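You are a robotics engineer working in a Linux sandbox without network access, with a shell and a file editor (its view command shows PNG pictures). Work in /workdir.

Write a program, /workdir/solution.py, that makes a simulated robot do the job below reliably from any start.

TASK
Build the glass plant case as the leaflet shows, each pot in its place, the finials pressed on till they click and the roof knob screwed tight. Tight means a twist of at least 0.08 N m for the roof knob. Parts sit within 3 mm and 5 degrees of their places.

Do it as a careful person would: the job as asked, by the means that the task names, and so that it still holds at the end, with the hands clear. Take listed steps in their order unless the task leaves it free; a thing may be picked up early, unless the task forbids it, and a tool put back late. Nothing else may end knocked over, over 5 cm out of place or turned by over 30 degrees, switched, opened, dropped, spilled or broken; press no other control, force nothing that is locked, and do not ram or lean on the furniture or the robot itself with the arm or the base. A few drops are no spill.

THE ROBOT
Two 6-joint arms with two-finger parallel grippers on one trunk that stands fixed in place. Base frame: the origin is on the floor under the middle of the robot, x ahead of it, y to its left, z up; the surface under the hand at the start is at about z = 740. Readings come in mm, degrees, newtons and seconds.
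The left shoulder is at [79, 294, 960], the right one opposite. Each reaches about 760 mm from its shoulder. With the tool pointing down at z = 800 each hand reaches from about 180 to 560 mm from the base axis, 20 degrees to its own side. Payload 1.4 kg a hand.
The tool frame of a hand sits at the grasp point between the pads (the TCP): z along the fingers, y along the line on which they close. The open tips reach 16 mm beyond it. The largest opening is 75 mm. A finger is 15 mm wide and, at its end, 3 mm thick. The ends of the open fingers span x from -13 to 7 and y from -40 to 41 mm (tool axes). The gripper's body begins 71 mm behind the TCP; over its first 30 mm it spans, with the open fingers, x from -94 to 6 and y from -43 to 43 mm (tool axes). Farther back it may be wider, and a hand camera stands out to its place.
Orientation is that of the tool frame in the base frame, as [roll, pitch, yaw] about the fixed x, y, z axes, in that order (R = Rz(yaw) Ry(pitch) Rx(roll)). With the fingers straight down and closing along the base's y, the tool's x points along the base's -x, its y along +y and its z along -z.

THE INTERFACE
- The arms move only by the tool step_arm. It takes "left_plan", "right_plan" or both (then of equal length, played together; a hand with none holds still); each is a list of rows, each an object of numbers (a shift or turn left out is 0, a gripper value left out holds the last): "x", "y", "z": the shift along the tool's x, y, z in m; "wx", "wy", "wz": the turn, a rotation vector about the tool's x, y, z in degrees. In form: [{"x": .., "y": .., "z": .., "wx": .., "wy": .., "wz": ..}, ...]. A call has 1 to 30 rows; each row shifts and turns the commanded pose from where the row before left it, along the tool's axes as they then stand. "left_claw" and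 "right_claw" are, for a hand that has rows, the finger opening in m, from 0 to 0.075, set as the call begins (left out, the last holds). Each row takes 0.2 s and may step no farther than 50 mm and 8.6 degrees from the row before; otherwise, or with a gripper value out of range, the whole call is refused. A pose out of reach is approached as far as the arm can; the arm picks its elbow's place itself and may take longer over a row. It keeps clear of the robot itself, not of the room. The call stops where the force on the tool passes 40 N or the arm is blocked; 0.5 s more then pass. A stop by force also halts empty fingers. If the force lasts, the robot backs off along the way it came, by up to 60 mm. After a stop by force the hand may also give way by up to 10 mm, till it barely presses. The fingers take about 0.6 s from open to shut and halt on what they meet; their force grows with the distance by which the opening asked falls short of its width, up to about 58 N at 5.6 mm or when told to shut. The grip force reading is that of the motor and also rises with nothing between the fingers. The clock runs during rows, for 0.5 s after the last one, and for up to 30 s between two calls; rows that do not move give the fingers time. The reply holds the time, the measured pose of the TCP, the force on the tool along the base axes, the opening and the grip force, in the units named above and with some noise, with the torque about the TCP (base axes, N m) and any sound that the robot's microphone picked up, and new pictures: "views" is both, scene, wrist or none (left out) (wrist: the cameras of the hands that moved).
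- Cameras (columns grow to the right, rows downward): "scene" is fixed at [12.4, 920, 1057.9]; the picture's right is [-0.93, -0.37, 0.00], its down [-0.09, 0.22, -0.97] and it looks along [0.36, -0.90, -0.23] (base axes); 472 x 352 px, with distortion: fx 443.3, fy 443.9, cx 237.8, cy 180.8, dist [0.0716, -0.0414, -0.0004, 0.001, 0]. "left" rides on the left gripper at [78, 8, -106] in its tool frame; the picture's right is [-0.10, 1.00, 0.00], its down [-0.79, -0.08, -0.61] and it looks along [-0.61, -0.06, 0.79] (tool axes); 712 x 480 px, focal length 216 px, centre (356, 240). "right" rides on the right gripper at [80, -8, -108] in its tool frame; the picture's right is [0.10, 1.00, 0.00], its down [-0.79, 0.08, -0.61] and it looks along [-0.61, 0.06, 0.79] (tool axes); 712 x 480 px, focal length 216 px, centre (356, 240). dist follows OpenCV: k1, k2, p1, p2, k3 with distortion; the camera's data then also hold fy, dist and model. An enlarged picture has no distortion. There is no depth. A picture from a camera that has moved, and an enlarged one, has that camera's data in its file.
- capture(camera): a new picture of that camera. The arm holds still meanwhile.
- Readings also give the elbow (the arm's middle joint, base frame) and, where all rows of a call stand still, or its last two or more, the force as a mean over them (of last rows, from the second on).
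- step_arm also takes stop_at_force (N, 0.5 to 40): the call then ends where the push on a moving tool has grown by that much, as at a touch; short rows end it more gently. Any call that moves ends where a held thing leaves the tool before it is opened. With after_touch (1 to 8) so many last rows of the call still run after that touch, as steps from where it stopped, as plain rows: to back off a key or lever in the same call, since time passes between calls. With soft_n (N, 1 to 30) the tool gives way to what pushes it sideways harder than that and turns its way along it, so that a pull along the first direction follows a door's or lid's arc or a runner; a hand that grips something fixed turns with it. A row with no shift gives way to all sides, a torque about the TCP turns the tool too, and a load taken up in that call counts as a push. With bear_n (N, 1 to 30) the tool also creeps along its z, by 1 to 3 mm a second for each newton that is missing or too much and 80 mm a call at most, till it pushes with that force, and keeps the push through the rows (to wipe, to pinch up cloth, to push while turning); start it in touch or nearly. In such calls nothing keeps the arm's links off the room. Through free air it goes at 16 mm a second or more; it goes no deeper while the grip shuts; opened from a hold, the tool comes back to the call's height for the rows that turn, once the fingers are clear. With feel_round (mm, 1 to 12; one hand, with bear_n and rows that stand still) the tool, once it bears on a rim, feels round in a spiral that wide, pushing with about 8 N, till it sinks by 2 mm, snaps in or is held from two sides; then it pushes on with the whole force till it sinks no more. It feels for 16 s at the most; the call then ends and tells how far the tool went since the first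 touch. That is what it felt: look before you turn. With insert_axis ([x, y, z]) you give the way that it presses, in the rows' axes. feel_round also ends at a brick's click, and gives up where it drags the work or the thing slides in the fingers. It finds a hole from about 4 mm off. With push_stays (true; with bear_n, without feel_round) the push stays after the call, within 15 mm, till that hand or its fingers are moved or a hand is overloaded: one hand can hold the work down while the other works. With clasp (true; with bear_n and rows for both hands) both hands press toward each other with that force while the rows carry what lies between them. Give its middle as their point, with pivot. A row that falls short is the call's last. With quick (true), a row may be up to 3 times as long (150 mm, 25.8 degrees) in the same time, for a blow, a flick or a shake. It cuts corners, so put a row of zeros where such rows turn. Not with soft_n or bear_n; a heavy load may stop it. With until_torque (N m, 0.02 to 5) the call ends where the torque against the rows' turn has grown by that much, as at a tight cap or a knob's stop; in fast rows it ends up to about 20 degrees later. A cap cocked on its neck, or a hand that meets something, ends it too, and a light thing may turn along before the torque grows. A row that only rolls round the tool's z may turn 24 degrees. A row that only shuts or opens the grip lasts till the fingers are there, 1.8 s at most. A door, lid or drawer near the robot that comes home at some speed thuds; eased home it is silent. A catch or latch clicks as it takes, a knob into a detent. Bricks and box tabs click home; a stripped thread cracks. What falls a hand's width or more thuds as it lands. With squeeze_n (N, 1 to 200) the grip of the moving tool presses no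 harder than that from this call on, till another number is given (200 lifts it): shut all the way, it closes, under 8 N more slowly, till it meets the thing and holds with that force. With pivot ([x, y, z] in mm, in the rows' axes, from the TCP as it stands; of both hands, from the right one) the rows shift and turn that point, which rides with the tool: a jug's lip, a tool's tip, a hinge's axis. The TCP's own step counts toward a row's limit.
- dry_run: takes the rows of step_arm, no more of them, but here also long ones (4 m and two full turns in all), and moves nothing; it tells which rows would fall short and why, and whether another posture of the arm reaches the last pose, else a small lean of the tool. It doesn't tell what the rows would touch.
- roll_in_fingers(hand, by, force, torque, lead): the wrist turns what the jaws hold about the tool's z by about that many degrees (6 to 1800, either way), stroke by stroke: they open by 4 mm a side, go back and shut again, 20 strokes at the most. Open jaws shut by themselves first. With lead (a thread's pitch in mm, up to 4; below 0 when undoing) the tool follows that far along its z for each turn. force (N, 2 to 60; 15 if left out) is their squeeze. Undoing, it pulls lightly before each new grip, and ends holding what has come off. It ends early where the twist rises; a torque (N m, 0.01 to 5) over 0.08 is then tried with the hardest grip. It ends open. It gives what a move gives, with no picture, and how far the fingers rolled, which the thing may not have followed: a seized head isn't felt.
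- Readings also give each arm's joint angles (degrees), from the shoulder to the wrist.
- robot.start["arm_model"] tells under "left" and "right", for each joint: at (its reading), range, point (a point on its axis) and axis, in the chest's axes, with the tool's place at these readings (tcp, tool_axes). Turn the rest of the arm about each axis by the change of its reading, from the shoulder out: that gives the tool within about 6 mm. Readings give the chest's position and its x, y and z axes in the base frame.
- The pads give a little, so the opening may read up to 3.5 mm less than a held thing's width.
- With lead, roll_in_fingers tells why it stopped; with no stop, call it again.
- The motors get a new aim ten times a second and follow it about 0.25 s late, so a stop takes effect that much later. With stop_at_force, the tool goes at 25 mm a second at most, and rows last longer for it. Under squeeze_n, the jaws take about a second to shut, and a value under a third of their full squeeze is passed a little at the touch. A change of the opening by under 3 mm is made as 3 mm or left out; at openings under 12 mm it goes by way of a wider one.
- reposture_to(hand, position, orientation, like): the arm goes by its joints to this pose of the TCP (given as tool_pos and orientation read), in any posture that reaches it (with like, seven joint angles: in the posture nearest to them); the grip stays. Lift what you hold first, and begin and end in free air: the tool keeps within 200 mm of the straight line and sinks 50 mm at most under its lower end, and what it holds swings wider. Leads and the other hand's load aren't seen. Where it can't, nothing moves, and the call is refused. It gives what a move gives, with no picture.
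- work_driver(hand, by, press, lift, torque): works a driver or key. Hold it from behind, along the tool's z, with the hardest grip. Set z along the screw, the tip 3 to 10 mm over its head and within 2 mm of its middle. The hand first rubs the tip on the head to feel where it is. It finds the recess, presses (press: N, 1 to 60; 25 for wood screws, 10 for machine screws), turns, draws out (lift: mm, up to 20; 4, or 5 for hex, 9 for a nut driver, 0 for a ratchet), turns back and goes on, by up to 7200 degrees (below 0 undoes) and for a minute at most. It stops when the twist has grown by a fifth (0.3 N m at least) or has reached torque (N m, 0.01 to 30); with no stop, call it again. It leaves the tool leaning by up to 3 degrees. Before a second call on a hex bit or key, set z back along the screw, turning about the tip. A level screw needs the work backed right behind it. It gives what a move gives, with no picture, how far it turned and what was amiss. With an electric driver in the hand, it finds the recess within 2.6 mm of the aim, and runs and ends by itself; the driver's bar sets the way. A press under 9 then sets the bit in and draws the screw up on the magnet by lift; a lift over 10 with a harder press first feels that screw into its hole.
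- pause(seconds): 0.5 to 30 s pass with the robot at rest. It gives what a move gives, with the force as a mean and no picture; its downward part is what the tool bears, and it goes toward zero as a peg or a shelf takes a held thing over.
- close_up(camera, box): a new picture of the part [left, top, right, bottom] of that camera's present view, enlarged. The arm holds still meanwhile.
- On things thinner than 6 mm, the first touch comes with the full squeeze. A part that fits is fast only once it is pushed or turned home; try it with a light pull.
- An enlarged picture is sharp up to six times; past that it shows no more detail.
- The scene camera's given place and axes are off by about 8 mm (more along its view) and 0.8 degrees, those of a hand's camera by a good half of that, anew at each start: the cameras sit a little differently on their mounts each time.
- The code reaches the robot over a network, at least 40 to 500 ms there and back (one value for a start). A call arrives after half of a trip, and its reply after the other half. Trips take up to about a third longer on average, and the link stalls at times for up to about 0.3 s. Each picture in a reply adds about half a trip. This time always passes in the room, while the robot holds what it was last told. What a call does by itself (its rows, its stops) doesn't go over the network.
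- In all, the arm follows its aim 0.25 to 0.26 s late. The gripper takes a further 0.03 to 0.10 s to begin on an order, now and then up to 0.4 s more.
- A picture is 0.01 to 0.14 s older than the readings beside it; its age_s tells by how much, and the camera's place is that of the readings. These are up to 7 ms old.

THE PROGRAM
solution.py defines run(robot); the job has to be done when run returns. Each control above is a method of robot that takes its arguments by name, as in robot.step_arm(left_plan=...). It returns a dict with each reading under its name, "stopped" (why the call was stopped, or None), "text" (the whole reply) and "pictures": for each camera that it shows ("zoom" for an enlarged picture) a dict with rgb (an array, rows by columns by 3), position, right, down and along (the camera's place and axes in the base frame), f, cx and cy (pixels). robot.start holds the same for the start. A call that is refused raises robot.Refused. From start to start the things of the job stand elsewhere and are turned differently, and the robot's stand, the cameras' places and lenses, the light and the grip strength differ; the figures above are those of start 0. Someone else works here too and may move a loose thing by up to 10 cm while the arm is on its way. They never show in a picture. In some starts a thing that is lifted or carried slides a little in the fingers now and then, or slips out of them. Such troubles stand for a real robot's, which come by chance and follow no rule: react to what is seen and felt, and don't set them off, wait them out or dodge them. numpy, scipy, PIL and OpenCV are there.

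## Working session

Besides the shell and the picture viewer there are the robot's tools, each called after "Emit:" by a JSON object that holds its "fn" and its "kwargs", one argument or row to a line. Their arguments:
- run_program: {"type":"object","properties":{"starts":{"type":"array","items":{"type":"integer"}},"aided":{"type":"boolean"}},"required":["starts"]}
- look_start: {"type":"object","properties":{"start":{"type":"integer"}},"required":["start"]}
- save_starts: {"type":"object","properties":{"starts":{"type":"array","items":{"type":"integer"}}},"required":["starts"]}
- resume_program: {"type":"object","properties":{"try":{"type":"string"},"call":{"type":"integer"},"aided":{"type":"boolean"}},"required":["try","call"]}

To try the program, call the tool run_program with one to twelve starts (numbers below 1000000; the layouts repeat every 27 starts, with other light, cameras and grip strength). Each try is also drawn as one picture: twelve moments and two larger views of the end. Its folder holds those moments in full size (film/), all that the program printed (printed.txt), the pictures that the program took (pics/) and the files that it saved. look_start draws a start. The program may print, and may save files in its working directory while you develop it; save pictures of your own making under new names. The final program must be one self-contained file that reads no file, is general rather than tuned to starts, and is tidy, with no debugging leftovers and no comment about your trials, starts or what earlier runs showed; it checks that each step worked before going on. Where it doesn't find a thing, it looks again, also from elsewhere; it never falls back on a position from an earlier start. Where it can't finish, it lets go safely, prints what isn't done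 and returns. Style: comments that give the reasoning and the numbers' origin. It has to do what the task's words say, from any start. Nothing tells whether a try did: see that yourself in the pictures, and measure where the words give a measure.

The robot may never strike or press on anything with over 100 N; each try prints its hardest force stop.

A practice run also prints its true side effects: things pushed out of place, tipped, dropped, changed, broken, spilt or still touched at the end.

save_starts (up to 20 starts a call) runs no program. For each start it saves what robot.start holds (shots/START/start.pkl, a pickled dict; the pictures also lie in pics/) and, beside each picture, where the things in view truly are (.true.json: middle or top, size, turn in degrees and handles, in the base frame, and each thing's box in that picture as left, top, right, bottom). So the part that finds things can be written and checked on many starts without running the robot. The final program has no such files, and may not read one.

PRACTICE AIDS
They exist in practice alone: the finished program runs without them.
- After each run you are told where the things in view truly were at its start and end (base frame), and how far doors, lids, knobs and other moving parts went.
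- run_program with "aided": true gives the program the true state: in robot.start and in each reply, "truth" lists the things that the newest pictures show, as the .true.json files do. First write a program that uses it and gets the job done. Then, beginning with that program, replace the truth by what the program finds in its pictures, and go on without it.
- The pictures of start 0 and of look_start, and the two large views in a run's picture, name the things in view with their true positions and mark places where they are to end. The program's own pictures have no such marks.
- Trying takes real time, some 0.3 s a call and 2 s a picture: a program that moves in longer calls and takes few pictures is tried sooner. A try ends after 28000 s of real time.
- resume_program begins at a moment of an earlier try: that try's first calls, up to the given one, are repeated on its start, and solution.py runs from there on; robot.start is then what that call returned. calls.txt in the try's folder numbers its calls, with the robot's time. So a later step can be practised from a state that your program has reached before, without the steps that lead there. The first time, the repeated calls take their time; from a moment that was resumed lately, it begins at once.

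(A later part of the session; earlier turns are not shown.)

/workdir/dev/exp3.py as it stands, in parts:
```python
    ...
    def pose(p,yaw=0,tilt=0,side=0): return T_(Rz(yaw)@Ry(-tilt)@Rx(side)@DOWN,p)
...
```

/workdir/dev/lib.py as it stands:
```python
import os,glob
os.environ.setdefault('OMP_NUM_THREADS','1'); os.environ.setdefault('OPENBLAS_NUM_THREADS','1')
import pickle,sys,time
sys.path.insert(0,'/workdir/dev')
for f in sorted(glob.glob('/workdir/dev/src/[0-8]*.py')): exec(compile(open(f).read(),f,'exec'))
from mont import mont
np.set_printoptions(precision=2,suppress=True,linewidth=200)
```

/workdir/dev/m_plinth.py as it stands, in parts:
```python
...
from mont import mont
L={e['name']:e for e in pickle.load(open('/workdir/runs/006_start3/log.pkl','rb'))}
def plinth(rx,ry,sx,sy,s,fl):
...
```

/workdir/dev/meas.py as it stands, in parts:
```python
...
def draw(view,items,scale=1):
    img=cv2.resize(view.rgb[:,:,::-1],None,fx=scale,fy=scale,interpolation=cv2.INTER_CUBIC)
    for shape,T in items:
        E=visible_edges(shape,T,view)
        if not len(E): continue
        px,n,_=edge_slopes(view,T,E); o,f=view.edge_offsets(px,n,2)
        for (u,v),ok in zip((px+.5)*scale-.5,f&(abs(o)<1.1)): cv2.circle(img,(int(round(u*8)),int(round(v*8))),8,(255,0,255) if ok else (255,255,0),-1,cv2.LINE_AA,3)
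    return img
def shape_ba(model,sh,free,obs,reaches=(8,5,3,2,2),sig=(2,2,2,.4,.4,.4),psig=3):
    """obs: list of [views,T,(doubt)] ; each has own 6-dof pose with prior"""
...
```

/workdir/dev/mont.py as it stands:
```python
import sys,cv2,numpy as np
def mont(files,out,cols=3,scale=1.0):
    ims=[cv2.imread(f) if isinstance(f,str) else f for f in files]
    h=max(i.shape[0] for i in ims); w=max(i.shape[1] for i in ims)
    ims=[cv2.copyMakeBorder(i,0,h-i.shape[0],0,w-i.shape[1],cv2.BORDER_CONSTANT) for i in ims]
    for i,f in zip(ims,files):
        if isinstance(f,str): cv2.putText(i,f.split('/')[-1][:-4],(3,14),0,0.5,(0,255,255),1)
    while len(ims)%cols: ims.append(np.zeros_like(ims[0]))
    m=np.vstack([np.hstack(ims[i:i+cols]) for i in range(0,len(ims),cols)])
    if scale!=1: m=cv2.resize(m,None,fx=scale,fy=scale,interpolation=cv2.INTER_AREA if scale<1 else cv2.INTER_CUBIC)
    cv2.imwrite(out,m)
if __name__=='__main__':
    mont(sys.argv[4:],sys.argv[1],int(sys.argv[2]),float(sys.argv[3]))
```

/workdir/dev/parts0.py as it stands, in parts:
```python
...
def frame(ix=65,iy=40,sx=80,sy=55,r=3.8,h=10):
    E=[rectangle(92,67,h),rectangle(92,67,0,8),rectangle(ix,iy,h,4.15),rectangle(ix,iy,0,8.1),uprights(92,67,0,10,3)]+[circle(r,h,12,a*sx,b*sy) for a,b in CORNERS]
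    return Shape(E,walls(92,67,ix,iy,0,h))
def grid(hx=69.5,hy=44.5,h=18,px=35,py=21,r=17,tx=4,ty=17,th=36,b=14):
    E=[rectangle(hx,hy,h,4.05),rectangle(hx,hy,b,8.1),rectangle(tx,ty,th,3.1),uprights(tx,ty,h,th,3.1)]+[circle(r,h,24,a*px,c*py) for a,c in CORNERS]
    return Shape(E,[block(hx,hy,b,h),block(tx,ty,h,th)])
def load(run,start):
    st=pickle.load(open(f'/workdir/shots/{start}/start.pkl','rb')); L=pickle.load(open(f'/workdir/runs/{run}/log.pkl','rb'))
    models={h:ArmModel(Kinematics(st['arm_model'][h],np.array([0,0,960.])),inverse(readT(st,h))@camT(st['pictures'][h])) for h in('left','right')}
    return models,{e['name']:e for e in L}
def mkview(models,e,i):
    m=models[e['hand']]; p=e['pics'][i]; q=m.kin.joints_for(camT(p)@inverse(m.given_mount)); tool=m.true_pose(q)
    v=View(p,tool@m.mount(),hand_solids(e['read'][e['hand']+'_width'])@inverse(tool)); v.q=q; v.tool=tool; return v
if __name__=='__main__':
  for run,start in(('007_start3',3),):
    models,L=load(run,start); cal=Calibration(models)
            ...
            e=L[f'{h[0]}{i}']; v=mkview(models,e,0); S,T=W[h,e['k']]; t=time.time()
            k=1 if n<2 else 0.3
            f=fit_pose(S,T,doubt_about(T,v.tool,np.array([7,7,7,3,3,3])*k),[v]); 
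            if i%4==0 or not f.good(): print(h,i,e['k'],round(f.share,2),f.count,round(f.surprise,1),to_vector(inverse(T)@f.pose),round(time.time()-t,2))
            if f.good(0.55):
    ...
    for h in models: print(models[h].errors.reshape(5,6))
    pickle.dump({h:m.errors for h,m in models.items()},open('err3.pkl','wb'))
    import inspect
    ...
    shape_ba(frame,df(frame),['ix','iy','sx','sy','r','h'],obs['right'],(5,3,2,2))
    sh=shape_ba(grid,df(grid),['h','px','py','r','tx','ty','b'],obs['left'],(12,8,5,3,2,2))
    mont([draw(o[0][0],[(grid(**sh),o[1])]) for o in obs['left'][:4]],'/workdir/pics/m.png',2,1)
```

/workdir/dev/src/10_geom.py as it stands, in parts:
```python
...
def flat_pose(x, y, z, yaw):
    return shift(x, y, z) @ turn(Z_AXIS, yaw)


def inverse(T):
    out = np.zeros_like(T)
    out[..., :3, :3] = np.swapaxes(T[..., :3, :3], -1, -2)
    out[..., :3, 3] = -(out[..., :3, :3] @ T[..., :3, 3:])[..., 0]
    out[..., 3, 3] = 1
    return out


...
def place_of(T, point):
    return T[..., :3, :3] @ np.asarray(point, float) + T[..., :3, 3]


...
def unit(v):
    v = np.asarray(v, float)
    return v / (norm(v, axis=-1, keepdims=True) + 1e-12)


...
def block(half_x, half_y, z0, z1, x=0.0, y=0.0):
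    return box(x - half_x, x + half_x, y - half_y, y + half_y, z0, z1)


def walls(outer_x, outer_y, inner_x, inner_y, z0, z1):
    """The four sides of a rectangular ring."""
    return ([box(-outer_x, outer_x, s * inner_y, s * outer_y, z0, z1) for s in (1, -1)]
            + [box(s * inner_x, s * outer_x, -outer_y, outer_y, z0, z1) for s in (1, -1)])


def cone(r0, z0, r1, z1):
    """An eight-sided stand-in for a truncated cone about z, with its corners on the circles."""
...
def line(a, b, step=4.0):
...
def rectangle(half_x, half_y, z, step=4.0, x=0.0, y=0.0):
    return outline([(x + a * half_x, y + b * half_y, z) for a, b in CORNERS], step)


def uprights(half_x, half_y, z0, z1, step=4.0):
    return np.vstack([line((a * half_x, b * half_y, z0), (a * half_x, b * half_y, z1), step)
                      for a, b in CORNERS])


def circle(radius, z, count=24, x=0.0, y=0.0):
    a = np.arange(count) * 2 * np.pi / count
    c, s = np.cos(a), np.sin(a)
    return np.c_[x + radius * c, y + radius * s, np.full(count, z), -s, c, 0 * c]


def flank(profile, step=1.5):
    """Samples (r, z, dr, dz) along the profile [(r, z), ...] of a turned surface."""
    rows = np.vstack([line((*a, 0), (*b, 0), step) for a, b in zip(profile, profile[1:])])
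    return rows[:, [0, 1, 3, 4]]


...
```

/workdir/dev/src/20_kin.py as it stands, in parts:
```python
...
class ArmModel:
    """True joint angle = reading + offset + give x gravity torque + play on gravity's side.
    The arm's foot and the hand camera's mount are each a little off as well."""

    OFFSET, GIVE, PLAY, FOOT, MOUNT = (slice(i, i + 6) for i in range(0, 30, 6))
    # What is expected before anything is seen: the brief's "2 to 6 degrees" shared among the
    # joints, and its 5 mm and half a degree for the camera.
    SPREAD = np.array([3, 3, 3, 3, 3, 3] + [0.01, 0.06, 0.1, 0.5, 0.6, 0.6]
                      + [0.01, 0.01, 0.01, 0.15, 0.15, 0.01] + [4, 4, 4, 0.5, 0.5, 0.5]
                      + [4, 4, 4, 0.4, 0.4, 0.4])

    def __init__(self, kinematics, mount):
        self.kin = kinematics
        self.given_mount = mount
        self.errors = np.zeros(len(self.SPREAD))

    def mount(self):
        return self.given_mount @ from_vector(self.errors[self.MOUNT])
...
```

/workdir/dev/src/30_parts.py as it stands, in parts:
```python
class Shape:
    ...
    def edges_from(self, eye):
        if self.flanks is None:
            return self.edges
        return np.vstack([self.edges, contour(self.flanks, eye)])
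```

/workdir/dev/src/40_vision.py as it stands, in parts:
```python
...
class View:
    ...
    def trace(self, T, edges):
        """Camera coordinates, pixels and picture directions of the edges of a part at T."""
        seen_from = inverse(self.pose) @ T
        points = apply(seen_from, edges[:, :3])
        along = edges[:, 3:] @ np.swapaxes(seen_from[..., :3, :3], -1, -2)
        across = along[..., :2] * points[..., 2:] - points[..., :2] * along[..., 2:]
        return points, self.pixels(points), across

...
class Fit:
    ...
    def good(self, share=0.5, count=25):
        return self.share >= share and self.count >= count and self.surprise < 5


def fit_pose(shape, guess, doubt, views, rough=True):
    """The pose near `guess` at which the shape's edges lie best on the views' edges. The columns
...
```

```bash
cd /workdir/dev; sed -i 's/+ \[4, 4, 4, 0.5, 0.5, 0.5\]/+ [5, 5, 5, 0.8, 0.8, 0.5]/; s/+ \[4, 4, 4, 0.4, 0.4, 0.4\])/+ [4, 4, 7, 0.4, 0.4, 0.4])/' src/20_kin.py
python3 - <<'EOF'
s=open('parts0.py').read()
s=s.replace("            k=1 if n<2 else 0.3\n","            k=1 if n<2 else 0.3\n            if ('',0) in cal.resting: T=flat_pose(*cal.resting['',0])@inverse(W[h,0][1])@T\n")
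s=s.replace("if i%4==0 or not f.good():","if not f.good(0.8):").replace("h=18,px=35,py=21,r=17,tx=4,ty=17,th=36,b=14","h=14,px=36,py=22,r=17,tx=3,ty=16,th=36,b=11")
s=s.replace("obs['left'][:4]],'/workdir/pics/m.png',2,1)","obs['left'][2:5]]+[draw(o[0][0],[(frame(),o[1])]) for o in obs['right'][:3]],'/workdir/pics/m.png',3,.9)").replace("['h','px','py','r','tx','ty','b'],obs['left'],(12,8,5,3,2,2)","['h','px','py','r','tx','ty','b','hx','hy'],obs['left'],(5,3,2,2)")
open('parts0.py','w').write(s)
EOF
python3 parts0.py | tail -32
```

```text
0.9528301886792453 [0.07 0.09 0.17 0.16 0.14 0.2 ]
0.8636363636363636 [0.22 0.05 0.47 0.1  0.16 0.23]
0.9537037037037037 [0.09 0.08 0.18 0.15 0.15 0.21]
0.8818181818181818 [0.24 0.05 0.47 0.1  0.17 0.22]
left 2 1 0.79 220 1.0 [ 0.2   0.91 -1.24  0.25 -0.16  0.15] 0.07
right 5 1 0.76 271 1.0 [ 0.81  0.86  1.55  0.16 -0.25  0.57] 0.09
right 8 1 0.79 285 1.3 [ 1.24  0.22  2.13  0.12 -0.29  0.55] 0.1
right 11 1 0.78 273 1.1 [ 1.63 -1.05  0.79  0.22 -0.13  0.37] 0.09
right 14 1 0.78 291 1.2 [ 1.21 -1.13  0.73  0.16 -0.12  0.59] 0.09
right 20 1 0.78 271 1.0 [ 1.63  1.11  0.   -0.27 -0.06  0.31] 0.09
right 26 1 0.79 292 1.0 [-0.74 -1.29  0.56 -0.11  0.21  0.48] 0.1
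right 29 1 0.75 266 1.4 [ 2.16 -0.73  1.02  0.22 -0.03  0.34] 0.09
0.44742512702941895 {('', 0): array([328.9 ,  -8.73, 740.  , -92.02]), ('right', 1): array([ 249.01, -236.11,  740.  ,  -95.58])}
[[ 2.44  0.35 -0.43 -0.61  1.32  1.77]
 [ 0.    0.03  0.02  0.24  0.27  0.02]
 [-0.    0.   -0.    0.15  0.14  0.  ]
 [-1.17  1.28 -0.38  0.07 -0.82 -0.07]
 [ 2.46  3.2   1.98  0.16 -0.    0.02]]
[[-1.96 -0.06  0.85  5.07  0.26  2.89]
 [ 0.    0.02 -0.15  0.3   0.13  0.05]
 [ 0.   -0.    0.    0.26  0.2   0.  ]
 [ 1.17 -1.28 -3.88 -0.03 -0.33 -0.05]
 [-5.95 -2.2  -4.98  0.46  0.22 -0.04]]
med 0.16 20949 rx=71.30(0.01) ry=46.12(0.01) sx=80.10(0.02) sy=55.06(0.02) s=6.26(0.01) fl=5.99(0.04)
med 0.16 3344 ix=64.88(0.04) iy=39.97(0.04) sx=79.90(0.04) sy=54.91(0.04) r=3.42(0.03) h=9.17(0.15)
med 0.2 2715 h=14.17(0.12) px=36.08(0.09) py=22.07(0.05) r=17.00(0.04) tx=2.61(0.03) ty=15.81(0.06) b=14.06(0.19) hx=69.41(0.16) hy=44.47(0.10)
```

View /workdir/pics/m.png

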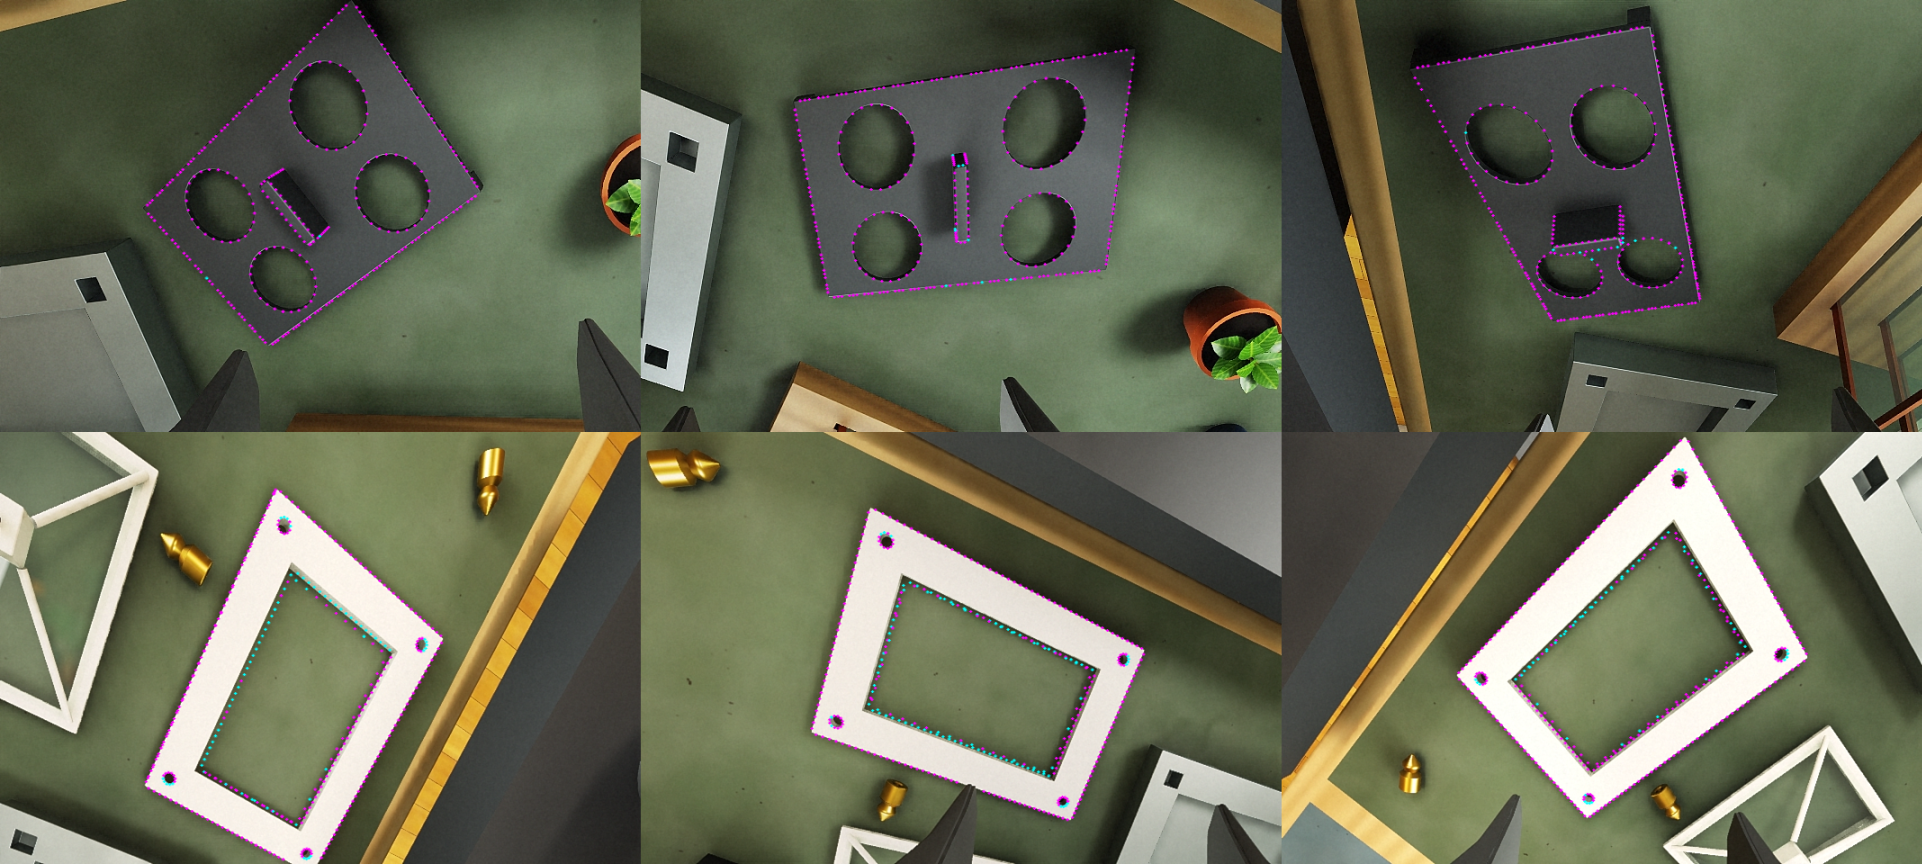

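```bash
cd /workdir/dev; cat > m_parts.py <<'EOF'
from parts0 import *
import inspect
df=lambda f:{k:p.default for k,p in inspect.signature(f).parameters.items()}
models,L=load('006_start3',3); _,L7=load('007_start3',3)
for h,e in pickle.load(open('err3.pkl','rb')).items(): models[h].errors=e
G=flat_pose(328.9,-8.73,740,-92.02)@inverse(flat_pose(337,0,740,-90))
def ln(a,b,n):
    a,b=np.array(a,float),np.array(b,float); t=0.05+0.9*(np.arange(n)+.5)/n
    return np.c_[a+t[:,None]*(b-a),np.tile(unit(b-a),(n,1))]
import lib
_line=lib.line; cnt={}
def fixed_line(a,b,step=4.0):
    k=cnt['i']=cnt.get('i',0)+1; key=(cnt['m'],k)
    if key not in cnt: cnt[key]=len(_line(a,b,step))
    return ln(a,b,cnt[key])
lib.line=fixed_line; line=fixed_line
def M(f):
    def g(**k):
        cnt['m']=f.__name__; cnt['i']=0; return f(**k)
    g.df=df(f); return g
@M
def frame2(ix=68,iy=43,sx=80,sy=55,r=3.5,h=10):
    E=[rectangle(92,67,h),rectangle(92,67,0,8),rectangle(ix,iy,h),rectangle(ix,iy,0,8),uprights(92,67,0,10,3)]+[circle(r,h,12,a*sx,b*sy) for a,b in CORNERS]
    return Shape(E,walls(92,67,ix,iy,0,h))
@M
def roof(z1=9,z0=6,ix=63,iy=38,hb=10,hz=62,hz0=44,sr=3,ox=72,oy=47):
    E=[rectangle(ox,oy,z1),rectangle(ox,oy,z0,8),rectangle(ix,iy,z1),rectangle(hb,hb,hz,2),uprights(hb,hb,hz0,hz,2)]
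    return Shape(E,walls(ox,oy,ix,iy,z0,z1)+[block(hb,hb,hz0,hz)],flank([(sr,hz),(sr,70)]))
@M
def post(w=8,g=2.1,zt=126,zb=16,pr=3,pz=143,tr=1.3,fl=3.6,fz=120):
    E=[uprights(w,w,zb,zt)]; S=[block(4,4,zb,zt),cone(pr,zt,pr,pz)]
    for a,b in CORNERS:
        E+=[line((a*w,b*g,zb),(a*w,b*g,fz)),line((a*g,b*w,zb),(a*g,b*w,fz)),rectangle((w-fl)/2,(w-fl)/2,zt,1,a*(w+fl)/2,b*(w+fl)/2),line((a*w,b*g,zb),(a*w,b*w,zb),1.5),line((a*g,b*w,zb),(a*w,b*w,zb),1.5)]
        S+=[box(a*g,a*w,b*g,b*w,zb,fz),box(a*fl,a*w,b*fl,b*w,fz,zt)]
    return Shape(E+[circle(tr,148,8)],S,flank([(pr,zt),(pr,pz),(tr,148)]))
@M
def stand(hx=92,hy=22,h=21):
    return Shape([rectangle(hx,hy,h),uprights(hx,hy,0,h),rectangle(hx,hy,0,8)],[block(hx,hy,0,h)])
@M
def rack(hx=90,hy=75,h=20):
    return Shape([rectangle(hx,hy,h),uprights(hx,hy,0,h),rectangle(hx,hy,0,8)],[block(hx,hy,0,h)])
def mkpane(L):
    def pane(hx=L,t=1.5,b=4.5,h=108):
        E=[rectangle(hx,t,h,3),uprights(hx,t,20,h)]+[line((-hx+b,s*t,h-b),(hx-b,s*t,h-b)) for s in(1,-1)]+[uprights(hx-b,t,20,h-b)]
        return Shape(E,[block(hx,t,h-b,h)]+[box(s*hx,s*(hx-b),-t,t,0,h) for s in(1,-1)])
    pane.__name__+=str(L); return M(pane)
@M
def pot(r0=13,r1=17,z1=28,R=19,h=38,ri=16):
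    return Shape([circle(R,h,32),circle(ri,h,32),circle(R,z1,32),circle(r0,0,24)],[cone(r0,0,r1,z1),cone(R,z1,R,h),cone(12,45,12,64)],flank([(r0,0),(r1,z1)],2.5).tolist() and np.vstack([flank([(r0,0),(r1,z1)],2.5),flank([(R,z1),(R,h)],2)]))
@M
def finial(R=8,z1=15,rn=3.5,z2=19.5,rb=6,z3=24,z4=34,rh=3.2):
    return Shape([circle(R,0,24),circle(rh,0,12)],[cone(R,0,R,z1),cone(R,z1,rn,z2),cone(rn,z2,rb,z3),cone(rb,z3,.1,z4)],flank([(R,0),(R,z1),(rn,z2),(rb,z3),(.3,z4)],1))
@M
def knob(rn=7,z1=9,R=12,z2=11,z3=19,rt=9,z4=22):
    return Shape([circle(rn,0,20),circle(R,z2,32),circle(R,z3,32)],[cone(rn,0,rn,z1),cone(R,z2,R,z3)],np.vstack([flank([(rn,0),(rn,z1)]),flank([(R,z2),(R,z3),(rt,z4)],1)]))
def V(n,i=1): return mkview(models,(L if n[0] in 'LR' else L7)[n],i if n[0] in 'LR' else 0)
def go(model,T,views,free,sp=(3,3,1,.3,.3,2),reaches=(6,4,3,2,2),sig=(1,1,.5,.2,.2,1),crop=None,show=3):
    obs=[]
    for v in views:
        f=fit_pose(model(**model.df),T,np.diag(sp),[v]); obs.append([[v],f.pose,sig])
    sh=shape_ba(model,model.df,free,obs,reaches)
    for o in obs[:show]: ims.append(cropped(o[0][0],model(**sh),o[1]))
    return sh,obs
def cropped(v,S,T):
    img=draw(v,[(S,T)],2); px=v.trace(T,S.edges_from(place_of(inverse(T),v.pose[:3,3])))[1]*2; px=np.clip(px,0,[1423,959])
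    c=(px.min(0)+px.max(0))/2; w=max(np.ptp(px[:,0])/1.3,np.ptp(px[:,1]))*.6+10
    A=np.array([[200/w,0,260-c[0]*200/w],[0,200/w,200-c[1]*200/w]]); return cv2.warpAffine(img,A,(520,400),flags=cv2.INTER_LINEAR)
ims=[]
if __name__=='__main__':
    go(frame2,G@flat_pose(266,-230,740,-94),[V('R0'),V('R1')]+[V(f'r{i}') for i in range(2,32,3)],['ix','iy','sx','sy','r','h'],show=1)
    go(roof,G@flat_pose(432,-225,740,-90),[V('R3'),V('R4'),V('R2'),V('R7',2)],['z1','z0','ix','iy','hb','hz','sr'],show=3)
    go(post,G@flat_pose(454,-349,745,-102),[V('R6',1),V('R7',2),V('R6',2),V('R7',1),V('R7',3),V('R6',3)],['w','g','zt','zb','pr','pz','tr','fl'],show=2)
    go(stand,G@flat_pose(521.5,-363,740,-12),[V('R6',1),V('R7',1),V('R7',3),V('R6',3)],['hx','hy','h'],reaches=(15,10,6,3,2),show=2)
    go(rack,G@flat_pose(455,235.5,740,-96),[V('L10'),V('L12'),V('L11')],['hx','hy','h'],reaches=(15,10,6,3,2),show=2)
    go(mkpane(50.5),G@flat_pose(401,241,745,-96),[V('L10'),V('L12'),V('L11')],['hx','t','b'],sp=(2,2,.5,2,.3,1),show=1)
    go(pot,G@flat_pose(266,353,740,0),[V('L9',1),V('L8',0),V('L7',0)],['r0','z1','R','h','ri'],show=1)
    mont(ims,'/workdir/pics/m.png',4,.92)
EOF
python3 m_parts.py
```

```text
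med 0.12 4475 ix=67.83(0.03) iy=42.79(0.02) sx=79.94(0.04) sy=54.94(0.04) r=3.46(0.02) h=9.45(0.08)
med 0.14 1056 z1=9.25(0.26) z0=5.88(0.29) ix=63.01(0.04) iy=37.95(0.03) hb=10.01(0.02) hz=61.13(0.27) sr=2.87(0.05)
med 0.3 1238 w=8.02(0.02) g=1.93(0.02) zt=126.89(0.09) zb=16.79(0.48) pr=2.94(0.03) pz=145.04(0.19) tr=1.23(0.05) fl=3.42(0.03)
med 0.38 183 hx=91.20(0.24) hy=21.78(0.08) h=25.56(0.23)
med 0.17 433 hx=87.16(0.32) hy=71.10(0.26) h=23.15(0.99)
med 0.13 576 hx=50.65(0.13) t=1.54(0.02) b=4.54(0.06)
med 0.29 129 r0=12.23(3.00) z1=28.98(1.79) R=19.02(0.15) h=37.94(1.69) ri=16.10(0.13)
```

View /workdir/pics/m.png

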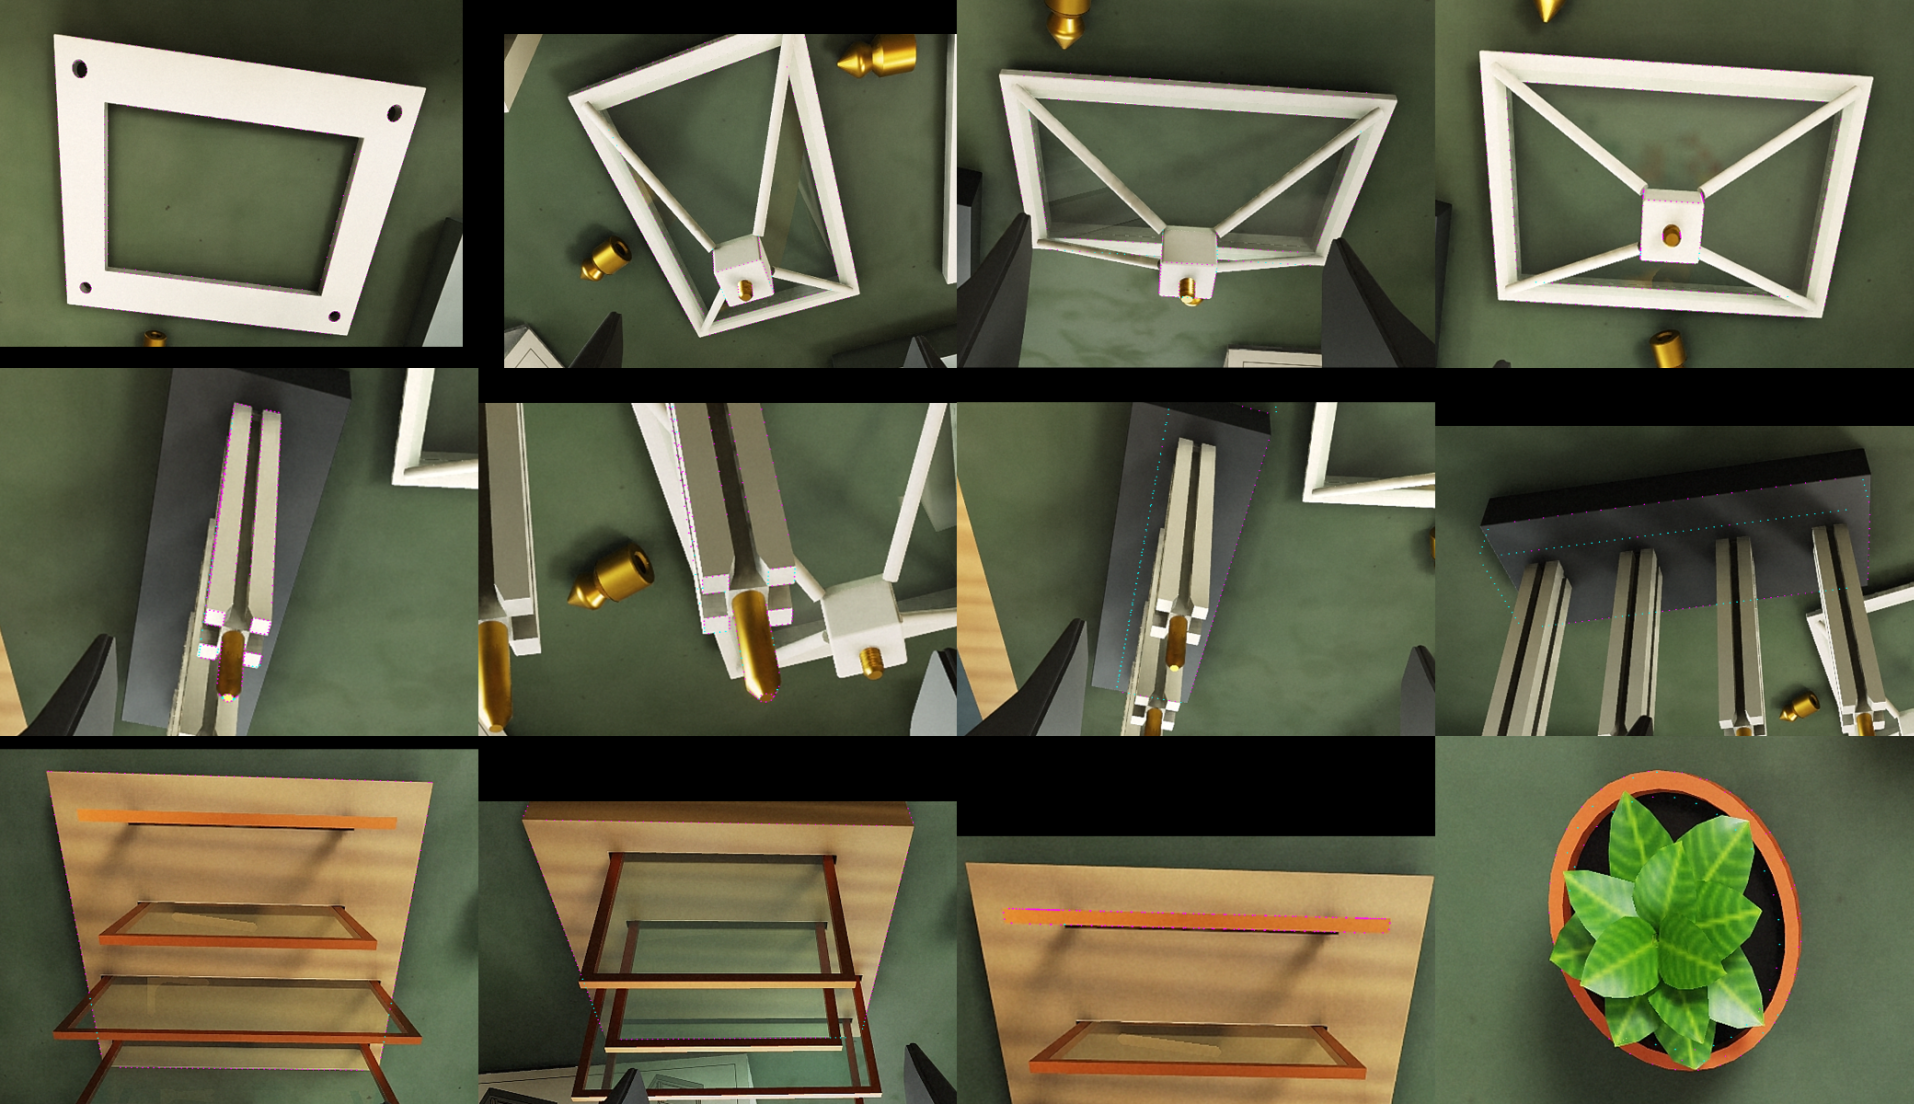

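```bash
cd /workdir; ls; ls dev dev/src runs; wc -l dev/src/*.py dev/*.py
```

```text
dev
pics
runs
shots
solution.py
start0
dev:
base.py
cal.pkl
err3.pkl
exp1.py
exp2.py
exp3.py
fit0.py
lib.py
m_cal.py
m_cal2.py
m_finger.py
m_parts.py
m_plinth.py
meas.py
mont.py
parts0.py
src
t_kin.py

dev/src:
00_head.py
10_geom.py
20_kin.py
30_parts.py
40_vision.py
45_calib.py

runs:
003_start6
004_start4
005_start6
006_start3
007_start3
007_start30
    9 dev/src/00_head.py
  209 dev/src/10_geom.py
  128 dev/src/20_kin.py
   13 dev/src/30_parts.py
  200 dev/src/40_vision.py
   59 dev/src/45_calib.py
   57 dev/base.py
   22 dev/exp1.py
   38 dev/exp2.py
   51 dev/exp3.py
   86 dev/fit0.py
    7 dev/lib.py
   39 dev/m_cal.py
   27 dev/m_cal2.py
   40 dev/m_finger.py
   77 dev/m_parts.py
   21 dev/m_plinth.py
   39 dev/meas.py
   13 dev/mont.py
   61 dev/parts0.py
   13 dev/t_kin.py
 1209 total
```

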